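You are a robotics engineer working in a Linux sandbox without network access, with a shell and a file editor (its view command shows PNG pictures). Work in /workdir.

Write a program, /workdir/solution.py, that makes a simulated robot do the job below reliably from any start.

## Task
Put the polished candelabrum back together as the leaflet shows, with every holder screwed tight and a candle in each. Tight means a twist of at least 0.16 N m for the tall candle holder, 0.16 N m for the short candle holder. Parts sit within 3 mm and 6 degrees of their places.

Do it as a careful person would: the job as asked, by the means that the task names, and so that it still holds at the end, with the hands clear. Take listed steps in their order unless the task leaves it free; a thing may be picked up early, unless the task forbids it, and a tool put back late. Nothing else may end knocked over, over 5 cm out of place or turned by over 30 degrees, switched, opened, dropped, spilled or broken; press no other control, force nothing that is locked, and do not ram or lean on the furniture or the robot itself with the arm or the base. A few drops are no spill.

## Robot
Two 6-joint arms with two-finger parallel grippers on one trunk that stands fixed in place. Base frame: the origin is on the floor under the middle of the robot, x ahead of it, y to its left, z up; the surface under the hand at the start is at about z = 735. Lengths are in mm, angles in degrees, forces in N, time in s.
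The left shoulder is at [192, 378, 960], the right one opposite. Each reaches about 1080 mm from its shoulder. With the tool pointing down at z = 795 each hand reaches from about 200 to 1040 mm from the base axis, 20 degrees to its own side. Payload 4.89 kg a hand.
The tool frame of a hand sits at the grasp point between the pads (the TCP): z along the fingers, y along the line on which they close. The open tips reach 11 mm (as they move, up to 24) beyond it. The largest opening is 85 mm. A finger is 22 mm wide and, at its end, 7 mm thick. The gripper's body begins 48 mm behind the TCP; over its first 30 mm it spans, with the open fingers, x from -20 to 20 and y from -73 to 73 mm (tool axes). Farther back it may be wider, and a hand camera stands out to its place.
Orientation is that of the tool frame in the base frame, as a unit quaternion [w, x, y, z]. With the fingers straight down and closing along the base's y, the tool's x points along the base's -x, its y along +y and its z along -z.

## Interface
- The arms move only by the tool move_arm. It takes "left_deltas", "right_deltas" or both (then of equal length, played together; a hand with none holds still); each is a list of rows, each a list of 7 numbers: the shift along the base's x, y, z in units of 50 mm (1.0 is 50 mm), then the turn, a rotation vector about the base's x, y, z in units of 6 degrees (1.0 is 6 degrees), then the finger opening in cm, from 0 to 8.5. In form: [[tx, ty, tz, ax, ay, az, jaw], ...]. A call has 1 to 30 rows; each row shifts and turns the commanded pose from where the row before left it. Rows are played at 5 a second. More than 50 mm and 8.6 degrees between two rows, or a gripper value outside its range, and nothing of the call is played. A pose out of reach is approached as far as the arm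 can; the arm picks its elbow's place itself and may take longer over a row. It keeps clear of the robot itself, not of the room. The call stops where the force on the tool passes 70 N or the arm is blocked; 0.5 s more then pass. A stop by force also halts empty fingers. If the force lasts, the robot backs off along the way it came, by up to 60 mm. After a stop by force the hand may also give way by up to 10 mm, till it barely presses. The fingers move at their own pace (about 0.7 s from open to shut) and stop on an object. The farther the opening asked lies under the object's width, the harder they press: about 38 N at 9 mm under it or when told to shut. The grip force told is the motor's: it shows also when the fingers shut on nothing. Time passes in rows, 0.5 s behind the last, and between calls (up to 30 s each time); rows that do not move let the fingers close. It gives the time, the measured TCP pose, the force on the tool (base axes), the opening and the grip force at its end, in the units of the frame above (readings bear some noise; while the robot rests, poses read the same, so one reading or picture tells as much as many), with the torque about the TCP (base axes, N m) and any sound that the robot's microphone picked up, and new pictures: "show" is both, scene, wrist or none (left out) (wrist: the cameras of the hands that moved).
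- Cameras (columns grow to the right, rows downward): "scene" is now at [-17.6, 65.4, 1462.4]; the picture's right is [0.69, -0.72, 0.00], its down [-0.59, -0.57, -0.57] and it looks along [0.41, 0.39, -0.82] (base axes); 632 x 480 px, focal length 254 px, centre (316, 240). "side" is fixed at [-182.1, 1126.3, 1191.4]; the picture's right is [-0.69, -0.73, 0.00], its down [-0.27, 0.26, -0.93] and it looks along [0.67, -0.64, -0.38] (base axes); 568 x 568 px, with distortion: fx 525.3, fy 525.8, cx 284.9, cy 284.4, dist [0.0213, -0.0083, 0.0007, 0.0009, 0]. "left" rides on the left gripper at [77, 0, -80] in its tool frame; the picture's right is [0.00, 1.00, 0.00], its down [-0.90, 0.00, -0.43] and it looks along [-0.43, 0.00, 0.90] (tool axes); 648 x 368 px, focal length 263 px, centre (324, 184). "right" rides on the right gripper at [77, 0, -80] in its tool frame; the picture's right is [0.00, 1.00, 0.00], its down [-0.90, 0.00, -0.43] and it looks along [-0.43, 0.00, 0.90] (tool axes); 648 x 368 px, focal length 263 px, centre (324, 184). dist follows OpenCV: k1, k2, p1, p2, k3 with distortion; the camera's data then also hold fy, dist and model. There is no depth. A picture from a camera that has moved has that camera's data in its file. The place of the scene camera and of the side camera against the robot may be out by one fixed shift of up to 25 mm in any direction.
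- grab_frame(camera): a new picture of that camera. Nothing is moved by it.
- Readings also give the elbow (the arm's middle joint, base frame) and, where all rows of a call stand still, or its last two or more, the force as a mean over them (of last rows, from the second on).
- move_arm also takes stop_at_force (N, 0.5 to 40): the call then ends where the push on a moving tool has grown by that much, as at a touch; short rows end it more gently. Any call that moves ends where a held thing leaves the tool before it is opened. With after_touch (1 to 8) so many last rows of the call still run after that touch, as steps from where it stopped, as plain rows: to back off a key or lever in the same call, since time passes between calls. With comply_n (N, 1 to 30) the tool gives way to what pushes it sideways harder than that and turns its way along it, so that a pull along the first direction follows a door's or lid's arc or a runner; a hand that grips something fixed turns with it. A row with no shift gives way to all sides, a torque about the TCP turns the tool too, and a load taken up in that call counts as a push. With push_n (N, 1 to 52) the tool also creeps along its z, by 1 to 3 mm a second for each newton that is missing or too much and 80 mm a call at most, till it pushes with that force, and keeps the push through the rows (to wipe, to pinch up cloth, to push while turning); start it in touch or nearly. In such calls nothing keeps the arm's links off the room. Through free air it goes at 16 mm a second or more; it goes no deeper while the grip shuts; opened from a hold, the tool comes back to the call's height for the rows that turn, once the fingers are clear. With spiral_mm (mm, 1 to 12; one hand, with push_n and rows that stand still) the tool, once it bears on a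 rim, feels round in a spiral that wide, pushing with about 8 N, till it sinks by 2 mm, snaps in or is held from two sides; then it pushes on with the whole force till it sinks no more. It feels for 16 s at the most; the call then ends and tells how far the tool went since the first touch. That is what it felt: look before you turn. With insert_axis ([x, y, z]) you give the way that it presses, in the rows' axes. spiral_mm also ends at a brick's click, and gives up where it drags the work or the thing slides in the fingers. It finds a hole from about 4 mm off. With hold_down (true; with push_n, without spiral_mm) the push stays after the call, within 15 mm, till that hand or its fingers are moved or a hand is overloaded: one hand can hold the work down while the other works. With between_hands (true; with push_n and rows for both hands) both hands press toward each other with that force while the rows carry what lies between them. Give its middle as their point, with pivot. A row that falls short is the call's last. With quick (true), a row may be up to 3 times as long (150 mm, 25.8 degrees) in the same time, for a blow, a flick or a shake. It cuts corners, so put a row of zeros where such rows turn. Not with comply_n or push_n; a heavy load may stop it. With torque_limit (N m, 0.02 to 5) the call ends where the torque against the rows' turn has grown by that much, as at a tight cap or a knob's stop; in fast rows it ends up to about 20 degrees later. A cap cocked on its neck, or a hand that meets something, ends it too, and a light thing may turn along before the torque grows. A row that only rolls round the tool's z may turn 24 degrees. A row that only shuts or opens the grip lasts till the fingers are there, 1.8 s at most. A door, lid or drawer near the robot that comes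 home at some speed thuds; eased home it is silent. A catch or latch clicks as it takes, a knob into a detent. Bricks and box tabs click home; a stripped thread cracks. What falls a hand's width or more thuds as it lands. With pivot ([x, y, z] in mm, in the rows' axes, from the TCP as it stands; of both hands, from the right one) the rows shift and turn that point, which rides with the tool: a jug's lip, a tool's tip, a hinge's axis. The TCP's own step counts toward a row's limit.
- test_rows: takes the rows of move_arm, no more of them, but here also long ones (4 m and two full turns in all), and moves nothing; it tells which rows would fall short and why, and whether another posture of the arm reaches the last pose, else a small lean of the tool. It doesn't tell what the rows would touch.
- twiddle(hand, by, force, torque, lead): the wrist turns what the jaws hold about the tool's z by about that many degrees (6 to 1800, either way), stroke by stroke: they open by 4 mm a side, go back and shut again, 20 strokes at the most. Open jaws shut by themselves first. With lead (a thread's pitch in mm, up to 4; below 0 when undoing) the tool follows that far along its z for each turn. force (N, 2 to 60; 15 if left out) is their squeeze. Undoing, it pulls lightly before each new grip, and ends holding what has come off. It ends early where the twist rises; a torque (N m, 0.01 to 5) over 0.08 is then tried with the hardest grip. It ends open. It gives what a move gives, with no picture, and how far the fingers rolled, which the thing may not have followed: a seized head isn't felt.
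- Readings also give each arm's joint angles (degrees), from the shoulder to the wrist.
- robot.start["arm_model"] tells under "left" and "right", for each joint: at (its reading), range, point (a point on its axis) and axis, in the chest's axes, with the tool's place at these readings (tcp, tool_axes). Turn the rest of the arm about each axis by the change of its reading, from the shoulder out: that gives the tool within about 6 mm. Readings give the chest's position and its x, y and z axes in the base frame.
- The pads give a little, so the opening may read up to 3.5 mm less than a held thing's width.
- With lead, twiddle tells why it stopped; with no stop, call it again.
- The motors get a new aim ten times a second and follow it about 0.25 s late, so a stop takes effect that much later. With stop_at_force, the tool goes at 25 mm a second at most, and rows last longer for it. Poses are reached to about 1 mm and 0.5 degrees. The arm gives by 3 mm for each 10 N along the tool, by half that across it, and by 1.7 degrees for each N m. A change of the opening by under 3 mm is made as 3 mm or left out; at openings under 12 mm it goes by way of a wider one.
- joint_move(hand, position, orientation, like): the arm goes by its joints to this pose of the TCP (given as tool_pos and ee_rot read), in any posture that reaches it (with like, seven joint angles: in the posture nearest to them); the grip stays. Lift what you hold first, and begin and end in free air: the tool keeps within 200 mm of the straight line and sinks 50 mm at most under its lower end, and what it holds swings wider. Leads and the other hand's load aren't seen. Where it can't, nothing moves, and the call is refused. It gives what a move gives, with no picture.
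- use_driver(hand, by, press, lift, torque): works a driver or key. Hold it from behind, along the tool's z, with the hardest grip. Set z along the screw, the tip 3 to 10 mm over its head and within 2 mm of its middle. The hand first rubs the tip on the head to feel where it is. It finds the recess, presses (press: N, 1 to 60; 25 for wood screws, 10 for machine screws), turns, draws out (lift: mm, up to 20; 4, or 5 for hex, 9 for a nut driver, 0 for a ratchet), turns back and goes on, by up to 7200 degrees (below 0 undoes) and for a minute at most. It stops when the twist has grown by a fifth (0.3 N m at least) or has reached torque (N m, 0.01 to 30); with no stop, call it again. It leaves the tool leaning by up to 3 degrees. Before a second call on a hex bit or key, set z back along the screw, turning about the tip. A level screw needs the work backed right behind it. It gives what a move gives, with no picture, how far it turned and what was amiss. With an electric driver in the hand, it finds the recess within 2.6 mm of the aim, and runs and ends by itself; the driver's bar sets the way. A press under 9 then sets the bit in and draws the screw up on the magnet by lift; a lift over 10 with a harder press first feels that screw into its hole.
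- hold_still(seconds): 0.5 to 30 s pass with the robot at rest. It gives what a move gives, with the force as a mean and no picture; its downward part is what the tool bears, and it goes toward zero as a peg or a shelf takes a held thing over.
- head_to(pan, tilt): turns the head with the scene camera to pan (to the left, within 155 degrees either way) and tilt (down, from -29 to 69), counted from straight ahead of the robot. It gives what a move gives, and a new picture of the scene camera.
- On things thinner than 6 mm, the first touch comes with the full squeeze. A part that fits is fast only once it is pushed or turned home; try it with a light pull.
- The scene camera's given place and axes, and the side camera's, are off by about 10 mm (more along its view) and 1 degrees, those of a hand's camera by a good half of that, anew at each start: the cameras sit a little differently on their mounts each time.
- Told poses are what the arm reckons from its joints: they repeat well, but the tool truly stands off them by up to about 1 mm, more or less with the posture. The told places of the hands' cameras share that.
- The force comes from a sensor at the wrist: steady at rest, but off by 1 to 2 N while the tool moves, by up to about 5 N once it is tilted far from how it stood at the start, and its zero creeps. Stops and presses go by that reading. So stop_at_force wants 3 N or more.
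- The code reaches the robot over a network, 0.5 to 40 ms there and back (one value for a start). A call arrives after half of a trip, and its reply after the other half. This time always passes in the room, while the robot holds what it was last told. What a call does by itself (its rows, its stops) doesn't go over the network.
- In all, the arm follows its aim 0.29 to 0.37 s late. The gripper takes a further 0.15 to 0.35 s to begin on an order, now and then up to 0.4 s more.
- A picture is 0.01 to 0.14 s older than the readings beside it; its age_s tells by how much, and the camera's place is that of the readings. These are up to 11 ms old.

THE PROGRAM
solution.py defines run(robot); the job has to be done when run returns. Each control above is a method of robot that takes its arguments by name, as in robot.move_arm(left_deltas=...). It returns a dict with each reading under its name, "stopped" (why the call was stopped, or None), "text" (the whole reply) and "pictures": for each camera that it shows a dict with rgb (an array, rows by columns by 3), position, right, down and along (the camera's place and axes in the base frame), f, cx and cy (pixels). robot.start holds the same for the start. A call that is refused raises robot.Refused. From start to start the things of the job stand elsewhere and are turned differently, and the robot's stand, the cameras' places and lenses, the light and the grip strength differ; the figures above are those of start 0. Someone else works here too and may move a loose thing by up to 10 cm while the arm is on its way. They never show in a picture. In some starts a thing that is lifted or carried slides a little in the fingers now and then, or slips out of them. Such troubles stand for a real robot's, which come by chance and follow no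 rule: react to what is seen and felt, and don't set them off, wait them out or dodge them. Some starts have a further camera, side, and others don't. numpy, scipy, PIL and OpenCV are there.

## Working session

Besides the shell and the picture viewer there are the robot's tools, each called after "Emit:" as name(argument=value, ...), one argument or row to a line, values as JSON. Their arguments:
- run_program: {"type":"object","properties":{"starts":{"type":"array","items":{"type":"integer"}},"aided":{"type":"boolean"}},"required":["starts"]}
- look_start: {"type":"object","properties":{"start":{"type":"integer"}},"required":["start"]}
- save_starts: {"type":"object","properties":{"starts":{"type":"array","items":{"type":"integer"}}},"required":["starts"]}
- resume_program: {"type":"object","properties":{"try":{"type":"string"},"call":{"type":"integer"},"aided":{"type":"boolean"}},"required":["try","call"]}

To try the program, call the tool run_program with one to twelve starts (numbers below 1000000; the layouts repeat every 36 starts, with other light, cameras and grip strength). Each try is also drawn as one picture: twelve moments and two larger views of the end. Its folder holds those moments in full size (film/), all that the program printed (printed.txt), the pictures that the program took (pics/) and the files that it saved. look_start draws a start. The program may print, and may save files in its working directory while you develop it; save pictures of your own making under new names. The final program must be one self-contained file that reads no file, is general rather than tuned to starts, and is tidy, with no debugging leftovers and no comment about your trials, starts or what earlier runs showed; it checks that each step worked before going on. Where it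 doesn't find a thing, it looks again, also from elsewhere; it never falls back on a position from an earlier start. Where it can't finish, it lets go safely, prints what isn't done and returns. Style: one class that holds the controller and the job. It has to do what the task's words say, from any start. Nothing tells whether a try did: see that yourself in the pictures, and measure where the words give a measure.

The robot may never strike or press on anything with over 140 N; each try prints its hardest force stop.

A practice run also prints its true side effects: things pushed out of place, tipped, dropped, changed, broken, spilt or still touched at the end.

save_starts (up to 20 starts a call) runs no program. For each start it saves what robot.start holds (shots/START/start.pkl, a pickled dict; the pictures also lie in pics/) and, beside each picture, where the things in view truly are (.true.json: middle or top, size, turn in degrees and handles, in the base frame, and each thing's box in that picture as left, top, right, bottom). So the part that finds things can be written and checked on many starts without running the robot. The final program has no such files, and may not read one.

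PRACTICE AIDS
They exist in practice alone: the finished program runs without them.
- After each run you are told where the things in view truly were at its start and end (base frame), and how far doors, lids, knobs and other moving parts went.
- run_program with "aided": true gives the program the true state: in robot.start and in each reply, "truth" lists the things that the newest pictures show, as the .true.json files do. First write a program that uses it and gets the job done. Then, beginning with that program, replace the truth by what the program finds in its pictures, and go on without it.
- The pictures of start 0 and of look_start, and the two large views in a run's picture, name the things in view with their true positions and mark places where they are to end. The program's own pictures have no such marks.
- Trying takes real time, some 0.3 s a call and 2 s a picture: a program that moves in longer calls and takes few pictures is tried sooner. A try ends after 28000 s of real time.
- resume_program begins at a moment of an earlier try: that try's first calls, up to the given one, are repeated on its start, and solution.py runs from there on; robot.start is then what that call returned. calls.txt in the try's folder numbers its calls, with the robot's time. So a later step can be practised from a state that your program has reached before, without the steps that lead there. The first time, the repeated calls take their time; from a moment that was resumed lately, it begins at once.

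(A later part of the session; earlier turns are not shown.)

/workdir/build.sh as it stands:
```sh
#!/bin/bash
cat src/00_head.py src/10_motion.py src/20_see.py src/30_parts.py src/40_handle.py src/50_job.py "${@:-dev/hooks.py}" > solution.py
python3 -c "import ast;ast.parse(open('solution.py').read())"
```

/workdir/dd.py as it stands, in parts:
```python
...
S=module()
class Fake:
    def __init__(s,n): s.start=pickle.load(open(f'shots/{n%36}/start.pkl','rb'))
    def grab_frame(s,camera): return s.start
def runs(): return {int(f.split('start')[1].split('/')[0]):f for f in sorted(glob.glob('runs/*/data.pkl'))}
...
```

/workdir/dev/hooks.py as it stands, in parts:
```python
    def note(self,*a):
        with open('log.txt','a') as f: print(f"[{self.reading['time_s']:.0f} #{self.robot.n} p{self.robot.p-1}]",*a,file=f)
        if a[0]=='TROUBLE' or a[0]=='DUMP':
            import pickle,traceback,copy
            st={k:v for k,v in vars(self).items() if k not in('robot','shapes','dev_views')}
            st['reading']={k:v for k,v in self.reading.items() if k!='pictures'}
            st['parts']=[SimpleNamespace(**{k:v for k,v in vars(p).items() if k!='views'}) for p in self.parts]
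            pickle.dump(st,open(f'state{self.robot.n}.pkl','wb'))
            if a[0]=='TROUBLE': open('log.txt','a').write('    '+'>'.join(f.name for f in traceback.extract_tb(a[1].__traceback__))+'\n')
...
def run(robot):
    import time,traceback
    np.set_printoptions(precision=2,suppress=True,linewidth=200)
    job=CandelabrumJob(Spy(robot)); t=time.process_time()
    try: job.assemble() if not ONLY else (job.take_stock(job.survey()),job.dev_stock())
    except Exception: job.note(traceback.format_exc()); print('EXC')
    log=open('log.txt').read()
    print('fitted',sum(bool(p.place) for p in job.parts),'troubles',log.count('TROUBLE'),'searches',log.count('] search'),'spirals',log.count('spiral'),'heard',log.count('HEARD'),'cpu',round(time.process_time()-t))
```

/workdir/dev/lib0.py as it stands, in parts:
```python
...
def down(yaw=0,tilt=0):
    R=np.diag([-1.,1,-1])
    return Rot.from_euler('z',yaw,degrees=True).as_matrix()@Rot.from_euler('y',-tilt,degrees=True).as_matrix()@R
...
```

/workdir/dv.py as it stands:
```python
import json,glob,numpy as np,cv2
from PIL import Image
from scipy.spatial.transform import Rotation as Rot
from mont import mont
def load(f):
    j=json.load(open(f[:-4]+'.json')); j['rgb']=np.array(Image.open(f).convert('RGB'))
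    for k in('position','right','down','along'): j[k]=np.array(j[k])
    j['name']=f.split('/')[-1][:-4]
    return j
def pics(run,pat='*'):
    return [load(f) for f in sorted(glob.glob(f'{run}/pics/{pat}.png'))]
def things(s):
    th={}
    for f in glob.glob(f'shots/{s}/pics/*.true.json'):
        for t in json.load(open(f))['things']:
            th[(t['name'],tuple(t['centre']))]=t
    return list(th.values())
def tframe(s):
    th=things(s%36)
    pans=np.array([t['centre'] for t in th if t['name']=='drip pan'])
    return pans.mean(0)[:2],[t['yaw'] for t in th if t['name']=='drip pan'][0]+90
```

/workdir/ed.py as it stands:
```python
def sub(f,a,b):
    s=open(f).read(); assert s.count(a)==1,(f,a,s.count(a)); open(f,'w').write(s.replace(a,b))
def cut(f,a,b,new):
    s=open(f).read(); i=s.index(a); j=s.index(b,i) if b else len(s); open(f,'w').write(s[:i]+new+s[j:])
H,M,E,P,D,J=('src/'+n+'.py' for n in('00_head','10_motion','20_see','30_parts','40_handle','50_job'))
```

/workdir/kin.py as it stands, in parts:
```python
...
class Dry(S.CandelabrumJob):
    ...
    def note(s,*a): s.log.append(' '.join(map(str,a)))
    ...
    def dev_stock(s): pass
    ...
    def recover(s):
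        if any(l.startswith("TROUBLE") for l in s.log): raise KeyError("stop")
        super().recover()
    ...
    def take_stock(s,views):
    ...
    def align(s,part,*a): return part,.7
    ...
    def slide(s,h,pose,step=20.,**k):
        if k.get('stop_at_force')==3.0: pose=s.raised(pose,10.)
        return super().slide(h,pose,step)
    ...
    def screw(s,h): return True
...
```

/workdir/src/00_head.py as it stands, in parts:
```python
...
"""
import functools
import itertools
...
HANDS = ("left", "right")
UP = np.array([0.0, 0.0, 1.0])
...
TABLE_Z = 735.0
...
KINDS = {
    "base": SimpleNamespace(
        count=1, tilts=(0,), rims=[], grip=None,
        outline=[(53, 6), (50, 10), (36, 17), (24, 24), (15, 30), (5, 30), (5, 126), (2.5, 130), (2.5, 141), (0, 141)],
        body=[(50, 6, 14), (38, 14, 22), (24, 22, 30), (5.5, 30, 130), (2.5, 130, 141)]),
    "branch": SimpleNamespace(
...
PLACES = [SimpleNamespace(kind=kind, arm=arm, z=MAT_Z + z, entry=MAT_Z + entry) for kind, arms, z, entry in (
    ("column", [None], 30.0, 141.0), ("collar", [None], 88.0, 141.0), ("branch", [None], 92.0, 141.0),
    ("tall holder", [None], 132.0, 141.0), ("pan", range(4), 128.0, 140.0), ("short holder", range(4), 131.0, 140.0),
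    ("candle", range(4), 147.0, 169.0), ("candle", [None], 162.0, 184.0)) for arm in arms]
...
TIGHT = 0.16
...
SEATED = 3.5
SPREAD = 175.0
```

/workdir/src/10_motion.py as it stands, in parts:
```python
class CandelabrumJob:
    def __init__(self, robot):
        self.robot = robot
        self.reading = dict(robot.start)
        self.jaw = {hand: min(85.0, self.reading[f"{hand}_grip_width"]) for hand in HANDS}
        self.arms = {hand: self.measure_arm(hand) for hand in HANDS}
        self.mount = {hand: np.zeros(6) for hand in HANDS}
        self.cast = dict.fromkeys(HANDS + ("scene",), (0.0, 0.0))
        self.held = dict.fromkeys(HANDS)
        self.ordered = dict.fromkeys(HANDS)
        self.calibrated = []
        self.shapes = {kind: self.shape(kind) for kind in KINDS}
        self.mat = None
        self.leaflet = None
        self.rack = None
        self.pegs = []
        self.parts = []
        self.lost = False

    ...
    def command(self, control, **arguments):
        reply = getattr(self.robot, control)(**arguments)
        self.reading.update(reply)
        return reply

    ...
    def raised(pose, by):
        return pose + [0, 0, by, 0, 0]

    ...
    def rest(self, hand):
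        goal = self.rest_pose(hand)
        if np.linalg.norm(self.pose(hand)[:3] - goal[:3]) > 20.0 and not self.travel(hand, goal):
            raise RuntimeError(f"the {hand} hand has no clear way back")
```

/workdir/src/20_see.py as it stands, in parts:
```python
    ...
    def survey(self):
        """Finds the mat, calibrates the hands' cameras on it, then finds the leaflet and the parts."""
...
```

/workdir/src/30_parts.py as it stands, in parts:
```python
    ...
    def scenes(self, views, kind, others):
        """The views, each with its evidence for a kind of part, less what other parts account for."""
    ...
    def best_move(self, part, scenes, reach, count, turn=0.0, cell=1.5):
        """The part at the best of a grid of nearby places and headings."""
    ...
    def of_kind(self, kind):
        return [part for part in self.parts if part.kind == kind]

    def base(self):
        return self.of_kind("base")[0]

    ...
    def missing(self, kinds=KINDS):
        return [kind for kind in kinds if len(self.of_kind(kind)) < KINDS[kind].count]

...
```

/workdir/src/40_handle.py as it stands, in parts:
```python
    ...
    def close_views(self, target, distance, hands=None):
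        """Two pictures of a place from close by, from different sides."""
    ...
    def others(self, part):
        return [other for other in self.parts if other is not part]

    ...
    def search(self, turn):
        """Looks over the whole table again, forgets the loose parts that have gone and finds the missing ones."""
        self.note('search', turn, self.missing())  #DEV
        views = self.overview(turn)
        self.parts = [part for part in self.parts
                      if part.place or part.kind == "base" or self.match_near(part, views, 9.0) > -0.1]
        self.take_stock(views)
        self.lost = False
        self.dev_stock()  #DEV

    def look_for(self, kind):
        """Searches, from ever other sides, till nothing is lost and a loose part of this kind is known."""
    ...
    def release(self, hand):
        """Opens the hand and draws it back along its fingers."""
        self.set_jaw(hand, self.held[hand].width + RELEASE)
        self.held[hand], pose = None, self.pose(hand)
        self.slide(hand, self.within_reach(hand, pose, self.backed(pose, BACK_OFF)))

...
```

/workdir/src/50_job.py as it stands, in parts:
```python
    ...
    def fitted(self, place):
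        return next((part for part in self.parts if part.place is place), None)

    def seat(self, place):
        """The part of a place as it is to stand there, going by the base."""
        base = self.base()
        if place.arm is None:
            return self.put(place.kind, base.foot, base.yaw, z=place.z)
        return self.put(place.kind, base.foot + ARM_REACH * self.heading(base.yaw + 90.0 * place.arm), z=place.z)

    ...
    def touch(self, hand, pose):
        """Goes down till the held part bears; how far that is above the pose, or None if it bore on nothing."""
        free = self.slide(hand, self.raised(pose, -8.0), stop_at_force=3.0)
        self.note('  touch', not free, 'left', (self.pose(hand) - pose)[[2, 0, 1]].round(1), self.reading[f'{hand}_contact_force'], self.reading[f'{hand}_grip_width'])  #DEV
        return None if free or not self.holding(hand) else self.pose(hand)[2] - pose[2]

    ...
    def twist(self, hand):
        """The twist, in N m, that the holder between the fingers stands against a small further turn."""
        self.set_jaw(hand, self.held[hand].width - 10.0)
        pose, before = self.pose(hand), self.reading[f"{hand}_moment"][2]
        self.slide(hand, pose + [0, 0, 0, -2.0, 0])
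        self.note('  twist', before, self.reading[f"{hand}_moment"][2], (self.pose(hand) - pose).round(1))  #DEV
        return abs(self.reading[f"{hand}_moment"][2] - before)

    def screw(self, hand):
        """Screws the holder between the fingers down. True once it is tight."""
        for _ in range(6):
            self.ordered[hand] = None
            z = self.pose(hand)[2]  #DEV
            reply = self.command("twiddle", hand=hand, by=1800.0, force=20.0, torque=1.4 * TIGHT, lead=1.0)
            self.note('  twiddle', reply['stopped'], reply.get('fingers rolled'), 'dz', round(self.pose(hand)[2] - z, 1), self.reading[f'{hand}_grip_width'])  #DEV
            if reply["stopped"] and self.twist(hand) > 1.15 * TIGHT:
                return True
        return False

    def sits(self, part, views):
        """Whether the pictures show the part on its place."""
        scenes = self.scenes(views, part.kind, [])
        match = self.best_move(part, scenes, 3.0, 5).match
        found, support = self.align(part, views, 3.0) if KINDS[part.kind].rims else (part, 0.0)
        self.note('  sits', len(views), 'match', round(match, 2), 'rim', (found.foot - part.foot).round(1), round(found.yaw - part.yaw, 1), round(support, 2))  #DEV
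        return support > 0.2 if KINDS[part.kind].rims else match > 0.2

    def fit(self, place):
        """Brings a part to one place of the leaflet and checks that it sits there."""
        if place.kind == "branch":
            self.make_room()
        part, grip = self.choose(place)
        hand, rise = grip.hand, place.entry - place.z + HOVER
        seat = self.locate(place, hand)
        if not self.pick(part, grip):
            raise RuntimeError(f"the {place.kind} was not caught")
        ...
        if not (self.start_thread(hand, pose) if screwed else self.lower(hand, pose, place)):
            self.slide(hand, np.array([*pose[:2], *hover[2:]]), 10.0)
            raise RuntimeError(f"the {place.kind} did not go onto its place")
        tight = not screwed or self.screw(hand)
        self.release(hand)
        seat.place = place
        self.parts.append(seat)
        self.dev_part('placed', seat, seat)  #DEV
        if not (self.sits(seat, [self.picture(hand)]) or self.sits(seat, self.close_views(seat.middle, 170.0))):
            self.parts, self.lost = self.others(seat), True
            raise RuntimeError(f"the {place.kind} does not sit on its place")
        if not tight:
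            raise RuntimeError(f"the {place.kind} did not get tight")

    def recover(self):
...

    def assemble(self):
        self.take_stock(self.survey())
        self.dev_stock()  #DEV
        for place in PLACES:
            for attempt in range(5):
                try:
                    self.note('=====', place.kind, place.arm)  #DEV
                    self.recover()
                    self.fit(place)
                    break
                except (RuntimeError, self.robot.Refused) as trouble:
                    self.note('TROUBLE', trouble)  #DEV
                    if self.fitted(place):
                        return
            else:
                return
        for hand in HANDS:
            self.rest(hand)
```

```bash
cd /workdir; cat > st.py <<'E'
import re,glob,sys,numpy as np
np.set_printoptions(precision=2,suppress=True,linewidth=200)
roll=[];tw=[];sits={};loc=[];touch={};pull=[];insp={};still=[]
for f in sorted(sum((glob.glob(f'runs/{a}*/log.txt') for a in sys.argv[1:]),[])):
    kind=None; r=0
    for l in open(f):
        t=l.split('] ',1)[-1].strip()
        if t.startswith('====='): kind=t.split()[1]; r=0; last=None
        if t.startswith('twiddle'): r+=float(re.search(r'(-?[\d.]+) dz',t).group(1))
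        if t.startswith('twist'): a=t.split(); roll.append(r); tw.append(abs(float(a[2])-float(a[1])))
        if t.startswith('touch'): last=float(t.split('[')[1].split()[0])
        if t.startswith('pull'): pull.append((last,*map(float,t.split()[1:3])))
        if t.startswith('placed'): touch.setdefault(kind,[]).append(last)
        if t.startswith('sits'): sits.setdefault(kind,[]).append(float(t.split('match ')[1].split()[0]) if kind=='candle' else float(t.split()[-1]))
        if t.startswith('locate'): loc.append(float(t.split()[-1]))
        if t.startswith('still'): still.append(tuple(map(float,t.split()[-2:])))
q=lambda a:np.percentile(a,[0,5,50,95,100],axis=0).round(2).T.tolist()
print('roll',len(roll),q(roll),'twist',q(tw)); print('locate',q(loc)); print('pull',q(pull))
for k in sits: print(k,'sits',q(sits[k]),'left',q(touch[k]))
s=np.array(still); print('still',q(s[:,0]),q(s[:,0]-s[:,1]))
E
python3 st.py 026
```

```text
roll 30 [1346.0, 1348.9, 1367.0, 1411.7, 1447.0] twist [0.15, 0.19, 0.24, 0.33, 0.38]
locate [0.08, 0.47, 0.59, 0.82, 0.84]
pull [[3.4, 3.64, 5.5, 7.64, 8.1], [1.2, 2.1, 3.3, 3.78, 3.9], [-0.2, -0.2, 0.0, 0.1, 0.1]]
column sits [0.38, 0.38, 0.39, 0.66, 0.68] left [-0.7, -0.64, -0.1, 1.05, 1.5]
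collar sits [0.25, 0.26, 0.32, 0.42, 0.43] left [-0.9, -0.84, 0.0, 0.07, 0.1]
branch sits [0.23, 0.24, 0.3, 0.34, 0.35] left [-0.5, -0.45, -0.3, 4.35, 5.4]
tall sits [0.47, 0.47, 0.52, 0.57, 0.57] left [3.8, 4.05, 5.35, 7.62, 8.0]
pan sits [0.32, 0.44, 0.69, 0.8, 0.8] left [-4.0, -1.14, -0.35, -0.1, 2.7]
short sits [0.42, 0.43, 0.5, 0.63, 0.7] left [3.4, 3.61, 5.8, 7.08, 8.1]
candle sits [0.46, 0.48, 0.6, 0.73, 0.76] left [-0.6, -0.5, -0.1, 0.58, 0.9]
still [-0.96, 0.35, 0.73, 0.9, 0.93] [-0.52, 0.0, 0.0, 0.02, 0.06]
```

```bash
cd /workdir; python3 - <<'E'
from ed import *
cut(J,"    def screw(self, hand):","    def fit(self, place):",'''    def screw(self, hand):
        """Screws the holder between the fingers down. True once it is tight."""
        for needed in TIGHT * np.array([1.15, 1.15, 1.15, 1.15, 1.1, 1.05, 1.0]):
            self.ordered[hand] = None
            z = self.pose(hand)[2]  #DEV
            reply = self.command("twiddle", hand=hand, by=1800.0, force=20.0, torque=1.4 * TIGHT, lead=1.0)
            self.note('  twiddle', reply['stopped'], reply.get('fingers rolled'), 'dz', round(self.pose(hand)[2] - z, 1), self.reading[f'{hand}_grip_width'])  #DEV
            if reply["stopped"] and self.twist(hand) > needed:
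                return True
        return False

    def sits(self, part, views):
        """Whether the pictures show the part on its place: by its rims, or a candle by its colour."""
        if KINDS[part.kind].rims:
            shown = self.align(part, views, 3.0)[1]
        else:
            shown = self.best_move(part, self.scenes(views, part.kind, []), 3.0, 5).match
        self.note('  sits' if len(views) == 1 else '  sits2', part.kind, round(shown, 2))  #DEV
        return shown > 0.17

''')
sub(J,'''        if not (self.sits(seat''','''        if place.kind in ('collar', 'branch'): self.sits(seat, self.close_views(seat.middle, 170.0))  #DEV
        if not (self.sits(seat''')
sub(J,'''        if not tight:
            raise RuntimeError(f"the {place.kind} did not get tight")
''','''        if not tight:
            self.slack.append(place)
''')
sub(H,"        self.lost = False\n","        self.lost = False\n        self.slack = []\n")
cut(J,"    def assemble(self):",None,'''    def let_go(self):
        """Frees the hands whatever it takes, and draws them back as far as there is a way."""
        with contextlib.suppress(*self.troubles):
            self.recover()
        for hand in HANDS:
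            with contextlib.suppress(*self.troubles):
                if self.held[hand]:
                    pose = self.pose(hand)
                    self.slide(hand, self.raised(pose, TABLE_Z - pose[2]), stop_at_force=3.0)
                    self.release(hand)
                if self.mat:
                    self.rest(hand)

    # ------------------------------------------------------------------ the job

    def persist(self, place):
        """Tries a place till its part sits there; raises the last trouble if it never does."""
        for attempts_left in reversed(range(ATTEMPTS)):
            try:
                self.note('=====', place.kind, place.arm)  #DEV
                self.recover()
                return self.fit(place)
            except self.troubles as trouble:
                self.note('TROUBLE', trouble)  #DEV
                if self.fitted(place):
                    return None
                if not attempts_left:
                    raise

    def candles_stand(self):
        """A last look at the whole. A candle that isn't in its holder any more is struck from the list."""
        views = self.close_views(self.base().foot + 190.0 * UP, 260.0)
        fallen = [part for part in self.of_kind("candle")
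                  if not (self.sits(part, views) or self.sits(part, self.close_views(part.middle, 170.0)))]
        for part in fallen:
            self.parts, self.lost = self.others(part), True
        return not fallen

    def assemble(self):
        self.take_stock(self.survey())
        self.dev_stock()  #DEV
        for turn in (35.0, -35.0):
            if self.missing():
                self.search(turn)
        self.look_for("base")
        for _ in range(3):
            for place in PLACES:
                if not self.fitted(place):
                    self.persist(place)
                if self.slack:
                    raise RuntimeError(f"a {place.kind} does not get tight")
            if self.candles_stand():
                return

    def run(self):
        try:
            self.assemble()
        except self.troubles as trouble:
            print(f"Stopped: {trouble}.")
        self.let_go()
        undone = [place.kind for place in PLACES if not self.fitted(place) or place in self.slack]
        print("Not done: " + ", ".join(undone) + "." if undone else "The candelabrum is put together.")
''')
sub(H,"import functools","import contextlib\nimport functools")
sub(H,"        self.reading = dict(robot.start)\n","        self.troubles = (RuntimeError, robot.Refused)\n        self.reading = dict(robot.start)\n")
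sub(H,"SPREAD = 175.0","SPREAD = 175.0\nATTEMPTS = 6")
sub('dev/hooks.py',"try: job.assemble() if","try: job.run() if")
sub('dev/hooks.py',"('robot','shapes','dev_views')","('robot','shapes','dev_views','troubles')")
sub('dd.py',"class Fake:\n","class Fake:\n    Refused=KeyboardInterrupt\n")
sub('st.py',"if t.startswith('sits'): sits.setdefault(kind,[]).append(float(t.split('match ')[1].split()[0]) if kind=='candle' else float(t.split()[-1]))","if t.startswith('sits'): sits.setdefault(kind+t.split()[0][4:],[]).append(float(t.split()[-1]))")
sub('st.py',"q(touch[k])","q(touch.get(k,[0]))")
E
./build.sh; OMP_NUM_THREADS=1 timeout 400 python3 kin.py 31 | cut -c1-400
```

```text
31 fitted 17 cal ['left', 'right'] picks 23 maxcost 58 looks 103 none 0 noroute 13 t 709 cpu 113 []Traceback (most recent call last):
  File "<stdin>", line 30, in <module>
  File "/workdir/ed.py", line 2, in sub
    s=open(f).read(); assert s.count(a)==1,(f,a,s.count(a)); open(f,'w').write(s.replace(a,b))
                             ^^^^^^^^^^^^^
AssertionError: ('src/00_head.py', '        self.lost = False\n', 0)
```

Emit:
run_program(
  starts=[31,2,6,4,12,14,10,0,33,8,9,11],
  aided=true,
)

```text
start 31: the program ran to its end; ended at 168 s after 65 calls; force stops 0; side effects: none; picture: runs/027_start31/film.png
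truly, at the start (base frame, mm): fluted column middle [440.0, 364.0, 772.0], turned 156.0 degrees; round collar middle [439.0, 217.0, 753.0], turned 52.0 degrees; candelabrum branch middle [530.0, 762.0, 766.0], turned 88.0 degrees; drip pan middle [285.0, 312.0, 758.0], turned -90.0 degrees; drip pan middle [285.0, 227.0, 758.0], turned -90.0 degrees; drip pan middle [370.0, 312.0, 758.0], turned -90.0 degrees; drip pan middle [370.0, 227.0, 758.0], turned -90.0 degrees; ivory candle middle [500.0, 397.0, 793.0], turned -90.0 degrees; ivory candle middle [500.0, 337.0, 793.0], turned -90.0 degrees; ivory candle middle [500.0, 277.0, 793.0], turned -90.0 degrees; ivory candle middle [500.0, 217.0, 793.0], turned -90.0 degrees; ivory candle middle [500.0, 157.0, 793.0], turned -90.0 degrees; tall candle holder middle [547.0, 201.0, 756.0], turned 63.0 degrees; short candle holder middle [258.0, 694.0, 758.0], turned 118.0 degrees; short candle holder middle [285.0, 762.0, 762.0], turned 0.0 degrees; short candle holder middle [327.0, 816.0, 758.0], turned 179.0 degrees
truly, at the end (base frame, mm): fluted column middle [440.0, 364.0, 772.0], turned 156.0 degrees; round collar middle [439.0, 217.0, 753.0], turned 52.0 degrees; candelabrum branch middle [530.0, 762.0, 766.0], turned 88.0 degrees; drip pan middle [285.0, 312.0, 758.0], turned -90.0 degrees; drip pan middle [285.0, 227.0, 758.0], turned -90.0 degrees; drip pan middle [370.0, 312.0, 758.0], turned -90.0 degrees; drip pan middle [370.0, 227.0, 758.0], turned -90.0 degrees; ivory candle middle [500.0, 397.0, 793.0], turned -90.0 degrees; ivory candle middle [500.0, 337.0, 793.0], turned -90.0 degrees; ivory candle middle [500.0, 277.0, 793.0], turned -90.0 degrees; ivory candle middle [500.0, 217.0, 793.0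], turned -90.0 degrees; ivory candle middle [500.0, 157.0, 793.0], turned -90.0 degrees; tall candle holder middle [547.0, 201.0, 756.0], turned 63.0 degrees; short candle holder middle [258.0, 694.0, 758.0], turned 118.0 degrees; short candle holder middle [285.0, 762.0, 762.0], turned 0.0 degrees; short candle holder middle [327.0, 816.0, 758.0], turned 179.0 degrees
fitted 0 troubles 5 searches 0 spirals 0 heard 0 cpu 51

start 2: the program ran to its end; ended at 2060 s after 670 calls; force stops 0; side effects: none; picture: runs/027_start2/film.png
truly, at the start (base frame, mm): fluted column middle [675.0, 14.0, 772.0], turned -166.0 degrees; round collar middle [862.0, -157.0, 753.0], turned -87.0 degrees; candelabrum branch middle [1015.0, -14.0, 766.0], turned -48.0 degrees; drip pan middle [564.0, -122.0, 758.0], turned -135.0 degrees; drip pan middle [504.0, -182.0, 758.0], turned -135.0 degrees; drip pan middle [624.0, -182.0, 758.0], turned -135.0 degrees; drip pan middle [564.0, -242.0, 758.0], turned -135.0 degrees; ivory candle middle [776.0, -214.0, 793.0], turned -135.0 degrees; ivory candle middle [733.0, -256.0, 793.0], turned -135.0 degrees; ivory candle middle [691.0, -299.0, 793.0], turned -135.0 degrees; ivory candle middle [649.0, -341.0, 793.0], turned -135.0 degrees; ivory candle middle [606.0, -384.0, 793.0], turned -135.0 degrees; tall candle holder middle [622.0, -292.0, 757.0], turned 14.0 degrees; short candle holder middle [875.0, 167.0, 758.0], turned 140.0 degrees; short candle holder middle [876.0, 239.0, 758.0], turned 44.0 degrees; short candle holder middle [872.0, 85.0, 758.0], turned 167.0 degrees
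truly, at the end (base frame, mm): fluted column middle [759.0, -55.0, 802.0], turned -166.0 degrees; round collar middle [759.0, -54.0, 841.0], turned -87.0 degrees; candelabrum branch middle [759.0, -54.0, 858.0], turned -45.0 degrees; drip pan middle [693.0, 11.0, 876.0], turned -134.0 degrees; drip pan middle [823.0, -118.0, 876.0], turned -135.0 degrees; drip pan middle [823.0, 11.0, 876.0], turned -135.0 degrees; drip pan middle [694.0, -119.0, 876.0], turned -135.0 degrees; ivory candle middle [824.0, 11.0, 940.0], turned -135.0 degrees; ivory candle middle [693.0, 10.0, 940.0], turned -135.0 degrees; ivory candle middle [694.0, -120.0, 940.0], turned -135.0 degrees; ivory candle middle [824.0, -119.0, 940.0], turned -135.0 degrees; ivory candle middle [760.0, -54.0, 955.0], turned -135.0 degrees; tall candle holder middle [759.0, -54.0, 901.0], turned 15.0 degrees; short candle holder middle [823.0, 11.0, 893.0], turned 51.0 degrees; short candle holder middle [693.0, 11.0, 893.0], turned 88.0 degrees; short candle holder middle [694.0, -120.0, 893.0], turned 40.0 degrees
fitted 17 troubles 0 searches 2 spirals 3 heard 0 cpu 174

start 6: the program ran to its end; ended at 4481 s after 1716 calls; force stops 0; side effects: socket on the floor; picture: runs/027_start6/film.png
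truly, at the start (base frame, mm): fluted column middle [626.0, 2.0, 772.0], turned -120.0 degrees; round collar middle [658.0, 203.0, 745.0], turned -165.0 degrees; candelabrum branch middle [967.0, 196.0, 766.0], turned -90.0 degrees; drip pan middle [528.0, -16.0, 758.0], turned -135.0 degrees; drip pan middle [468.0, -76.0, 758.0], turned -135.0 degrees; drip pan middle [588.0, -76.0, 758.0], turned -135.0 degrees; drip pan middle [528.0, -136.0, 758.0], turned -135.0 degrees; ivory candle middle [740.0, -108.0, 793.0], turned -135.0 degrees; ivory candle middle [698.0, -151.0, 793.0], turned -135.0 degrees; ivory candle middle [655.0, -193.0, 793.0], turned -135.0 degrees; ivory candle middle [613.0, -235.0, 793.0], turned -135.0 degrees; ivory candle middle [571.0, -278.0, 793.0], turned -135.0 degrees; tall candle holder middle [666.0, -66.0, 757.0], turned 139.0 degrees; short candle holder middle [759.0, 271.0, 758.0], turned -178.0 degrees; short candle holder middle [823.0, 329.0, 758.0], turned 117.0 degrees; short candle holder middle [899.0, 355.0, 762.0], turned -45.0 degrees
truly, at the end (base frame, mm): fluted column middle [726.0, 53.0, 802.0], turned -117.0 degrees; round collar middle [726.0, 52.0, 841.0], turned -161.0 degrees; candelabrum branch middle [727.0, 52.0, 858.0], turned -43.0 degrees; drip pan middle [660.0, 114.0, 876.0], turned -133.0 degrees; drip pan middle [794.0, -10.0, 876.0], turned -134.0 degrees; drip pan middle [790.0, 120.0, 876.0], turned -133.0 degrees; drip pan middle [664.0, -15.0, 876.0], turned -133.0 degrees; ivory candle middle [741.0, -108.0, 793.0], turned -135.0 degrees; ivory candle middle [698.0, -151.0, 793.0], turned -135.0 degrees; ivory candle middle [656.0, -193.0, 793.0], turned -135.0 degrees; ivory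 candle middle [613.0, -235.0, 793.0], turned -135.0 degrees; ivory candle middle [571.0, -278.0, 793.0], turned -135.0 degrees; tall candle holder middle [726.0, 52.0, 901.0], turned 1.0 degrees; short candle holder middle [483.0, 321.0, 15.0], turned 51.0 degrees; short candle holder middle [660.0, 115.0, 893.0], turned -105.0 degrees; short candle holder middle [790.0, 120.0, 893.0], turned -83.0 degrees
fitted 11 troubles 9 searches 63 spirals 5 heard 1 cpu 431

start 4: the program ran to its end; ended at 2261 s after 756 calls; force stops 0; side effects: none; picture: runs/027_start4/film.png
truly, at the start (base frame, mm): fluted column middle [858.0, 57.0, 772.0], turned 3.0 degrees; round collar middle [730.0, 50.0, 753.0], turned -90.0 degrees; candelabrum branch middle [1080.0, 121.0, 766.0], turned 37.0 degrees; drip pan middle [599.0, -87.0, 758.0], turned -135.0 degrees; drip pan middle [539.0, -147.0, 758.0], turned -135.0 degrees; drip pan middle [659.0, -147.0, 758.0], turned -135.0 degrees; drip pan middle [599.0, -207.0, 758.0], turned -135.0 degrees; ivory candle middle [811.0, -179.0, 793.0], turned -135.0 degrees; ivory candle middle [769.0, -221.0, 793.0], turned -135.0 degrees; ivory candle middle [726.0, -263.0, 793.0], turned -135.0 degrees; ivory candle middle [684.0, -306.0, 793.0], turned -135.0 degrees; ivory candle middle [641.0, -348.0, 793.0], turned -135.0 degrees; tall candle holder middle [757.0, 148.0, 752.0], turned 144.0 degrees; short candle holder middle [832.0, 149.0, 758.0], turned 130.0 degrees; short candle holder middle [935.0, 192.0, 758.0], turned 155.0 degrees; short candle holder middle [921.0, 283.0, 758.0], turned 115.0 degrees
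truly, at the end (base frame, mm): fluted column middle [790.0, -20.0, 802.0], turned 4.0 degrees; round collar middle [791.0, -19.0, 841.0], turned -92.0 degrees; candelabrum branch middle [790.0, -20.0, 858.0], turned 45.0 degrees; drip pan middle [726.0, 46.0, 876.0], turned -136.0 degrees; drip pan middle [854.0, -85.0, 876.0], turned -152.0 degrees; drip pan middle [855.0, 44.0, 876.0], turned -135.0 degrees; drip pan middle [725.0, -84.0, 876.0], turned -136.0 degrees; ivory candle middle [856.0, 44.0, 940.0], turned -136.0 degrees; ivory candle middle [725.0, 45.0, 940.0], turned -135.0 degrees; ivory candle middle [725.0, -84.0, 940.0], turned -135.0 degrees; ivory candle middle [854.0, -86.0, 940.0], turned -135.0 degrees; ivory candle middle [790.0, -21.0, 955.0], turned -135.0 degrees; tall candle holder middle [790.0, -20.0, 901.0], turned 13.0 degrees; short candle holder middle [725.0, -85.0, 893.0], turned 92.0 degrees; short candle holder middle [725.0, 46.0, 893.0], turned 73.0 degrees; short candle holder middle [856.0, 45.0, 893.0], turned 28.0 degrees
fitted 17 troubles 3 searches 3 spirals 7 heard 1 cpu 192

start 12: the program ran to its end; ended at 4613 s after 1865 calls; force stops 0; side effects: lights arms on the floor; picture: runs/027_start12/film.png
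truly, at the start (base frame, mm): fluted column middle [638.0, 44.0, 764.0], turned 9.0 degrees; round collar middle [720.0, 71.0, 753.0], turned 158.0 degrees; candelabrum branch middle [1008.0, 125.0, 766.0], turned 44.0 degrees; drip pan middle [599.0, -87.0, 758.0], turned -135.0 degrees; drip pan middle [539.0, -147.0, 758.0], turned -135.0 degrees; drip pan middle [659.0, -147.0, 758.0], turned -135.0 degrees; drip pan middle [599.0, -207.0, 758.0], turned -135.0 degrees; ivory candle middle [811.0, -179.0, 793.0], turned -135.0 degrees; ivory candle middle [769.0, -221.0, 793.0], turned -135.0 degrees; ivory candle middle [726.0, -263.0, 793.0], turned -135.0 degrees; ivory candle middle [684.0, -306.0, 793.0], turned -135.0 degrees; ivory candle middle [641.0, -348.0, 793.0], turned -135.0 degrees; tall candle holder middle [1023.0, -132.0, 749.0], turned 170.0 degrees; short candle holder middle [866.0, 217.0, 758.0], turned 127.0 degrees; short candle holder middle [1019.0, 323.0, 755.0], turned 61.0 degrees; short candle holder middle [970.0, 285.0, 762.0], turned -45.0 degrees
truly, at the end (base frame, mm): fluted column middle [792.0, -19.0, 802.0], turned 12.0 degrees; round collar middle [792.0, -18.0, 841.0], turned 158.0 degrees; candelabrum branch middle [513.0, 587.0, 23.0], turned 84.0 degrees; drip pan middle [599.0, -87.0, 758.0], turned -135.0 degrees; drip pan middle [539.0, -147.0, 758.0], turned -135.0 degrees; drip pan middle [659.0, -147.0, 758.0], turned -135.0 degrees; drip pan middle [599.0, -207.0, 758.0], turned -135.0 degrees; ivory candle middle [811.0, -179.0, 793.0], turned -135.0 degrees; ivory candle middle [769.0, -221.0, 793.0], turned -135.0 degrees; ivory candle middle [726.0, -263.0, 793.0], turned -135.0 degrees; ivory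 candle middle [684.0, -306.0, 793.0], turned -135.0 degrees; ivory candle middle [641.0, -348.0, 793.0], turned -135.0 degrees; tall candle holder middle [1023.0, -132.0, 749.0], turned 170.0 degrees; short candle holder middle [866.0, 217.0, 758.0], turned 127.0 degrees; short candle holder middle [1019.0, 323.0, 755.0], turned 62.0 degrees; short candle holder middle [970.0, 285.0, 762.0], turned -45.0 degrees
fitted 2 troubles 5 searches 102 spirals 1 heard 1 cpu 425

start 14: the program ran to its end; ended at 1855 s after 614 calls; force stops 0; side effects: none; picture: runs/027_start14/film.png
truly, at the start (base frame, mm): fluted column middle [487.0, 320.0, 772.0], turned 20.0 degrees; round collar middle [276.0, 432.0, 748.0], turned -135.0 degrees; candelabrum branch middle [563.0, 715.0, 766.0], turned 16.0 degrees; drip pan middle [335.0, 262.0, 758.0], turned -90.0 degrees; drip pan middle [335.0, 177.0, 758.0], turned -90.0 degrees; drip pan middle [420.0, 262.0, 758.0], turned -90.0 degrees; drip pan middle [420.0, 177.0, 758.0], turned -90.0 degrees; ivory candle middle [550.0, 347.0, 793.0], turned -90.0 degrees; ivory candle middle [550.0, 287.0, 793.0], turned -90.0 degrees; ivory candle middle [550.0, 227.0, 793.0], turned -90.0 degrees; ivory candle middle [550.0, 167.0, 793.0], turned -90.0 degrees; ivory candle middle [550.0, 107.0, 793.0], turned -90.0 degrees; tall candle holder middle [660.0, 330.0, 749.0], turned -29.0 degrees; short candle holder middle [387.0, 689.0, 758.0], turned 132.0 degrees; short candle holder middle [318.0, 692.0, 758.0], turned 162.0 degrees; short candle holder middle [336.0, 818.0, 758.0], turned -29.0 degrees
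truly, at the end (base frame, mm): fluted column middle [426.0, 447.0, 802.0], turned 79.0 degrees; round collar middle [426.0, 448.0, 841.0], turned -103.0 degrees; candelabrum branch middle [425.0, 447.0, 858.0], turned -3.0 degrees; drip pan middle [431.0, 539.0, 876.0], turned -62.0 degrees; drip pan middle [421.0, 356.0, 876.0], turned -92.0 degrees; drip pan middle [516.0, 442.0, 876.0], turned -78.0 degrees; drip pan middle [335.0, 453.0, 876.0], turned -47.0 degrees; ivory candle middle [518.0, 442.0, 940.0], turned -90.0 degrees; ivory candle middle [431.0, 540.0, 940.0], turned -60.0 degrees; ivory candle middle [333.0, 452.0, 940.0], turned -45.0 degrees; ivory candle middle [420.0, 356.0, 940.0], turned -74.0 degrees; ivory candle middle [426.0, 447.0, 955.0], turned -59.0 degrees; tall candle holder middle [426.0, 448.0, 901.0], turned 168.0 degrees; short candle holder middle [431.0, 539.0, 893.0], turned -12.0 degrees; short candle holder middle [333.0, 453.0, 893.0], turned 87.0 degrees; short candle holder middle [517.0, 442.0, 893.0], turned -20.0 degrees
fitted 17 troubles 0 searches 0 spirals 7 heard 0 cpu 160

start 10: the program ran to its end; ended at 2321 s after 804 calls; force stops 0; side effects: none; picture: runs/027_start10/film.png
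truly, at the start (base frame, mm): fluted column middle [671.0, -163.0, 772.0], turned 116.0 degrees; round collar middle [666.0, 127.0, 749.0], turned 48.0 degrees; candelabrum branch middle [970.0, 44.0, 766.0], turned 75.0 degrees; drip pan middle [528.0, -87.0, 758.0], turned -135.0 degrees; drip pan middle [468.0, -147.0, 758.0], turned -135.0 degrees; drip pan middle [588.0, -147.0, 758.0], turned -135.0 degrees; drip pan middle [528.0, -207.0, 758.0], turned -135.0 degrees; ivory candle middle [740.0, -179.0, 793.0], turned -135.0 degrees; ivory candle middle [698.0, -221.0, 793.0], turned -135.0 degrees; ivory candle middle [656.0, -263.0, 793.0], turned -135.0 degrees; ivory candle middle [613.0, -306.0, 793.0], turned -135.0 degrees; ivory candle middle [571.0, -348.0, 793.0], turned -135.0 degrees; tall candle holder middle [788.0, -147.0, 757.0], turned -24.0 degrees; short candle holder middle [754.0, 148.0, 758.0], turned -163.0 degrees; short candle holder middle [886.0, 201.0, 758.0], turned 26.0 degrees; short candle holder middle [879.0, 316.0, 758.0], turned -150.0 degrees
truly, at the end (base frame, mm): fluted column middle [723.0, -19.0, 802.0], turned 115.0 degrees; round collar middle [722.0, -20.0, 841.0], turned 47.0 degrees; candelabrum branch middle [723.0, -20.0, 858.0], turned 44.0 degrees; drip pan middle [658.0, 47.0, 876.0], turned -136.0 degrees; drip pan middle [786.0, -85.0, 876.0], turned -135.0 degrees; drip pan middle [788.0, 44.0, 876.0], turned -135.0 degrees; drip pan middle [656.0, -83.0, 876.0], turned -136.0 degrees; ivory candle middle [788.0, 44.0, 940.0], turned -124.0 degrees; ivory candle middle [658.0, 47.0, 940.0], turned -135.0 degrees; ivory candle middle [656.0, -84.0, 940.0], turned -135.0 degrees; ivory candle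 middle [787.0, -86.0, 940.0], turned -135.0 degrees; ivory candle middle [723.0, -19.0, 955.0], turned -135.0 degrees; tall candle holder middle [723.0, -20.0, 901.0], turned 56.0 degrees; short candle holder middle [789.0, 44.0, 893.0], turned 112.0 degrees; short candle holder middle [659.0, 46.0, 893.0], turned 84.0 degrees; short candle holder middle [657.0, -84.0, 893.0], turned 51.0 degrees
fitted 17 troubles 2 searches 9 spirals 3 heard 0 cpu 219

start 0: the program ran to its end; ended at 1754 s after 547 calls; force stops 0; side effects: none; picture: runs/027_start0/film.png
truly, at the start (base frame, mm): fluted column middle [310.0, 513.0, 772.0], turned -16.0 degrees; round collar middle [312.0, 369.0, 753.0], turned 10.0 degrees; candelabrum branch middle [495.0, 722.0, 766.0], turned -45.0 degrees; drip pan middle [335.0, 262.0, 758.0], turned -90.0 degrees; drip pan middle [335.0, 177.0, 758.0], turned -90.0 degrees; drip pan middle [420.0, 262.0, 758.0], turned -90.0 degrees; drip pan middle [420.0, 177.0, 758.0], turned -90.0 degrees; ivory candle middle [550.0, 347.0, 793.0], turned -90.0 degrees; ivory candle middle [550.0, 287.0, 793.0], turned -90.0 degrees; ivory candle middle [550.0, 227.0, 793.0], turned -90.0 degrees; ivory candle middle [550.0, 167.0, 793.0], turned -90.0 degrees; ivory candle middle [550.0, 107.0, 793.0], turned -90.0 degrees; tall candle holder middle [669.0, 240.0, 749.0], turned 140.0 degrees; short candle holder middle [335.0, 637.0, 762.0], turned 0.0 degrees; short candle holder middle [304.0, 839.0, 758.0], turned -170.0 degrees; short candle holder middle [335.0, 787.0, 762.0], turned 0.0 degrees
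truly, at the end (base frame, mm): fluted column middle [428.0, 448.0, 802.0], turned -21.0 degrees; round collar middle [428.0, 448.0, 841.0], turned 13.0 degrees; candelabrum branch middle [428.0, 448.0, 858.0], turned -2.0 degrees; drip pan middle [431.0, 541.0, 876.0], turned -61.0 degrees; drip pan middle [425.0, 357.0, 876.0], turned -92.0 degrees; drip pan middle [519.0, 445.0, 876.0], turned -77.0 degrees; drip pan middle [336.0, 452.0, 876.0], turned -47.0 degrees; ivory candle middle [520.0, 445.0, 940.0], turned -90.0 degrees; ivory candle middle [431.0, 540.0, 940.0], turned -60.0 degrees; ivory candle middle [336.0, 452.0, 940.0], turned -45.0 degrees; ivory candle middle [425.0, 357.0, 940.0], turned -75.0 degrees; ivory candle middle [428.0, 448.0, 955.0], turned -60.0 degrees; tall candle holder middle [428.0, 448.0, 901.0], turned 39.0 degrees; short candle holder middle [520.0, 445.0, 893.0], turned -30.0 degrees; short candle holder middle [336.0, 452.0, 893.0], turned 117.0 degrees; short candle holder middle [431.0, 540.0, 893.0], turned -17.0 degrees
fitted 17 troubles 0 searches 0 spirals 4 heard 0 cpu 140

start 33: the program ran to its end; ended at 1672 s after 525 calls; force stops 0; side effects: none; picture: runs/027_start33/film.png
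truly, at the start (base frame, mm): fluted column middle [574.0, -66.0, 772.0], turned 164.0 degrees; round collar middle [833.0, -120.0, 753.0], turned 54.0 degrees; candelabrum branch middle [989.0, 23.0, 766.0], turned 139.0 degrees; drip pan middle [493.0, -193.0, 758.0], turned -135.0 degrees; drip pan middle [433.0, -253.0, 758.0], turned -135.0 degrees; drip pan middle [553.0, -253.0, 758.0], turned -135.0 degrees; drip pan middle [493.0, -313.0, 758.0], turned -135.0 degrees; ivory candle middle [705.0, -285.0, 793.0], turned -135.0 degrees; ivory candle middle [663.0, -327.0, 793.0], turned -135.0 degrees; ivory candle middle [620.0, -370.0, 793.0], turned -135.0 degrees; ivory candle middle [578.0, -412.0, 793.0], turned -135.0 degrees; ivory candle middle [535.0, -454.0, 793.0], turned -135.0 degrees; tall candle holder middle [587.0, -321.0, 757.0], turned -33.0 degrees; short candle holder middle [758.0, 72.0, 762.0], turned -45.0 degrees; short candle holder middle [811.0, 125.0, 762.0], turned -45.0 degrees; short candle holder middle [864.0, 179.0, 762.0], turned -45.0 degrees
truly, at the end (base frame, mm): fluted column middle [684.0, -123.0, 802.0], turned 162.0 degrees; round collar middle [685.0, -124.0, 841.0], turned 51.0 degrees; candelabrum branch middle [684.0, -124.0, 858.0], turned 133.0 degrees; drip pan middle [621.0, -56.0, 876.0], turned -137.0 degrees; drip pan middle [746.0, -191.0, 876.0], turned -137.0 degrees; drip pan middle [752.0, -61.0, 876.0], turned -137.0 degrees; drip pan middle [618.0, -187.0, 876.0], turned -137.0 degrees; ivory candle middle [752.0, -61.0, 940.0], turned -135.0 degrees; ivory candle middle [622.0, -56.0, 940.0], turned -135.0 degrees; ivory candle middle [617.0, -187.0, 940.0], turned -135.0 degrees;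 ivory candle middle [748.0, -191.0, 940.0], turned -135.0 degrees; ivory candle middle [684.0, -123.0, 955.0], turned -135.0 degrees; tall candle holder middle [684.0, -124.0, 901.0], turned -133.0 degrees; short candle holder middle [752.0, -61.0, 893.0], turned -92.0 degrees; short candle holder middle [622.0, -57.0, 893.0], turned -71.0 degrees; short candle holder middle [617.0, -187.0, 893.0], turned -69.0 degrees
fitted 17 troubles 0 searches 0 spirals 4 heard 0 cpu 144

start 8: the program ran to its end; ended at 1937 s after 905 calls; force stops 0; side effects: none; picture: runs/027_start8/film.png
truly, at the start (base frame, mm): fluted column middle [359.0, 410.0, 772.0], turned -56.0 degrees; round collar middle [589.0, 377.0, 753.0], turned 15.0 degrees; candelabrum branch middle [548.0, 643.0, 766.0], turned -68.0 degrees; drip pan middle [385.0, 212.0, 758.0], turned -90.0 degrees; drip pan middle [385.0, 127.0, 758.0], turned -90.0 degrees; drip pan middle [470.0, 212.0, 758.0], turned -90.0 degrees; drip pan middle [470.0, 127.0, 758.0], turned -90.0 degrees; ivory candle middle [600.0, 297.0, 793.0], turned -90.0 degrees; ivory candle middle [600.0, 237.0, 793.0], turned -90.0 degrees; ivory candle middle [600.0, 177.0, 793.0], turned -90.0 degrees; ivory candle middle [600.0, 117.0, 793.0], turned -90.0 degrees; ivory candle middle [600.0, 57.0, 793.0], turned -90.0 degrees; tall candle holder middle [694.0, 293.0, 749.0], turned -172.0 degrees; short candle holder middle [357.0, 658.0, 758.0], turned -73.0 degrees; short candle holder middle [362.0, 524.0, 758.0], turned 136.0 degrees; short candle holder middle [345.0, 774.0, 758.0], turned -140.0 degrees
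truly, at the end (base frame, mm): fluted column middle [474.0, 397.0, 802.0], turned -57.0 degrees; round collar middle [474.0, 397.0, 841.0], turned 15.0 degrees; candelabrum branch middle [475.0, 397.0, 858.0], turned -90.0 degrees; drip pan middle [385.0, 212.0, 758.0], turned -90.0 degrees; drip pan middle [385.0, 127.0, 758.0], turned -90.0 degrees; drip pan middle [470.0, 212.0, 758.0], turned -90.0 degrees; drip pan middle [470.0, 127.0, 758.0], turned -90.0 degrees; ivory candle middle [600.0, 297.0, 793.0], turned -90.0 degrees; ivory candle middle [600.0, 237.0, 793.0], turned -90.0 degrees; ivory candle middle [600.0, 177.0, 793.0], turned -90.0 degrees; ivory candle middle [600.0, 117.0, 793.0], turned -90.0 degrees; ivory candle middle [600.0, 57.0, 793.0], turned -90.0 degrees; tall candle holder middle [694.0, 293.0, 749.0], turned -172.0 degrees; short candle holder middle [357.0, 658.0, 758.0], turned -73.0 degrees; short candle holder middle [613.0, 759.0, 758.0], turned 104.0 degrees; short candle holder middle [345.0, 774.0, 758.0], turned -140.0 degrees
fitted 3 troubles 5 searches 37 spirals 2 heard 0 cpu 268

start 9: the program ran to its end; ended at 1886 s after 593 calls; force stops 0; side effects: none; picture: runs/027_start9/film.png
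truly, at the start (base frame, mm): fluted column middle [610.0, 15.0, 772.0], turned 135.0 degrees; round collar middle [640.0, -78.0, 753.0], turned -148.0 degrees; candelabrum branch middle [1026.0, 87.0, 766.0], turned -35.0 degrees; drip pan middle [528.0, -87.0, 758.0], turned -135.0 degrees; drip pan middle [468.0, -147.0, 758.0], turned -135.0 degrees; drip pan middle [588.0, -147.0, 758.0], turned -135.0 degrees; drip pan middle [528.0, -207.0, 758.0], turned -135.0 degrees; ivory candle middle [740.0, -179.0, 793.0], turned -135.0 degrees; ivory candle middle [698.0, -221.0, 793.0], turned -135.0 degrees; ivory candle middle [655.0, -264.0, 793.0], turned -135.0 degrees; ivory candle middle [613.0, -306.0, 793.0], turned -135.0 degrees; ivory candle middle [571.0, -349.0, 793.0], turned -135.0 degrees; tall candle holder middle [499.0, -28.0, 753.0], turned 135.0 degrees; short candle holder middle [778.0, 189.0, 758.0], turned 126.0 degrees; short candle holder middle [846.0, 231.0, 762.0], turned -45.0 degrees; short candle holder middle [901.0, 309.0, 758.0], turned -117.0 degrees
truly, at the end (base frame, mm): fluted column middle [723.0, -19.0, 802.0], turned 136.0 degrees; round collar middle [723.0, -19.0, 841.0], turned -149.0 degrees; candelabrum branch middle [723.0, -19.0, 858.0], turned -45.0 degrees; drip pan middle [657.0, 46.0, 876.0], turned -135.0 degrees; drip pan middle [788.0, -83.0, 876.0], turned -135.0 degrees; drip pan middle [787.0, 46.0, 876.0], turned -135.0 degrees; drip pan middle [659.0, -83.0, 876.0], turned -135.0 degrees; ivory candle middle [787.0, 46.0, 940.0], turned -135.0 degrees; ivory candle middle [658.0, 46.0, 940.0], turned -135.0 degrees; ivory candle middle [658.0, -84.0, 940.0], turned -135.0 degrees; ivory candle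 middle [788.0, -83.0, 940.0], turned -135.0 degrees; ivory candle middle [723.0, -19.0, 955.0], turned -135.0 degrees; tall candle holder middle [723.0, -19.0, 901.0], turned 28.0 degrees; short candle holder middle [658.0, -84.0, 893.0], turned 74.0 degrees; short candle holder middle [787.0, 47.0, 893.0], turned -63.0 degrees; short candle holder middle [788.0, -83.0, 893.0], turned 62.0 degrees
fitted 17 troubles 0 searches 0 spirals 3 heard 0 cpu 165

start 11: the program ran to its end; ended at 1865 s after 604 calls; force stops 0; side effects: none; picture: runs/027_start11/film.png
truly, at the start (base frame, mm): fluted column middle [884.0, -41.0, 772.0], turned -47.0 degrees; round collar middle [629.0, 178.0, 745.0], turned -46.0 degrees; candelabrum branch middle [1032.0, 150.0, 766.0], turned 42.0 degrees; drip pan middle [528.0, -16.0, 758.0], turned -135.0 degrees; drip pan middle [468.0, -76.0, 758.0], turned -135.0 degrees; drip pan middle [588.0, -76.0, 758.0], turned -135.0 degrees; drip pan middle [528.0, -136.0, 758.0], turned -135.0 degrees; ivory candle middle [740.0, -108.0, 793.0], turned -135.0 degrees; ivory candle middle [698.0, -151.0, 793.0], turned -135.0 degrees; ivory candle middle [655.0, -193.0, 793.0], turned -135.0 degrees; ivory candle middle [613.0, -235.0, 793.0], turned -135.0 degrees; ivory candle middle [571.0, -278.0, 793.0], turned -135.0 degrees; tall candle holder middle [667.0, -51.0, 757.0], turned 171.0 degrees; short candle holder middle [752.0, 230.0, 758.0], turned 125.0 degrees; short candle holder middle [846.0, 302.0, 762.0], turned -45.0 degrees; short candle holder middle [899.0, 355.0, 762.0], turned -45.0 degrees
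truly, at the end (base frame, mm): fluted column middle [723.0, 51.0, 802.0], turned -49.0 degrees; round collar middle [722.0, 52.0, 841.0], turned -49.0 degrees; candelabrum branch middle [722.0, 52.0, 858.0], turned 43.0 degrees; drip pan middle [659.0, 119.0, 876.0], turned -136.0 degrees; drip pan middle [786.0, -15.0, 876.0], turned -135.0 degrees; drip pan middle [790.0, 114.0, 876.0], turned -137.0 degrees; drip pan middle [655.0, -12.0, 876.0], turned -137.0 degrees; ivory candle middle [790.0, 114.0, 940.0], turned -135.0 degrees; ivory candle middle [660.0, 118.0, 940.0], turned -135.0 degrees; ivory candle middle [655.0, -12.0, 940.0], turned -135.0 degrees; ivory candle middle [785.0, -16.0, 940.0], turned -135.0 degrees; ivory candle middle [722.0, 51.0, 955.0], turned -135.0 degrees; tall candle holder middle [722.0, 52.0, 901.0], turned 61.0 degrees; short candle holder middle [785.0, -16.0, 893.0], turned 95.0 degrees; short candle holder middle [790.0, 114.0, 893.0], turned -64.0 degrees; short candle holder middle [660.0, 119.0, 893.0], turned -63.0 degrees
fitted 17 troubles 1 searches 0 spirals 4 heard 0 cpu 172
```

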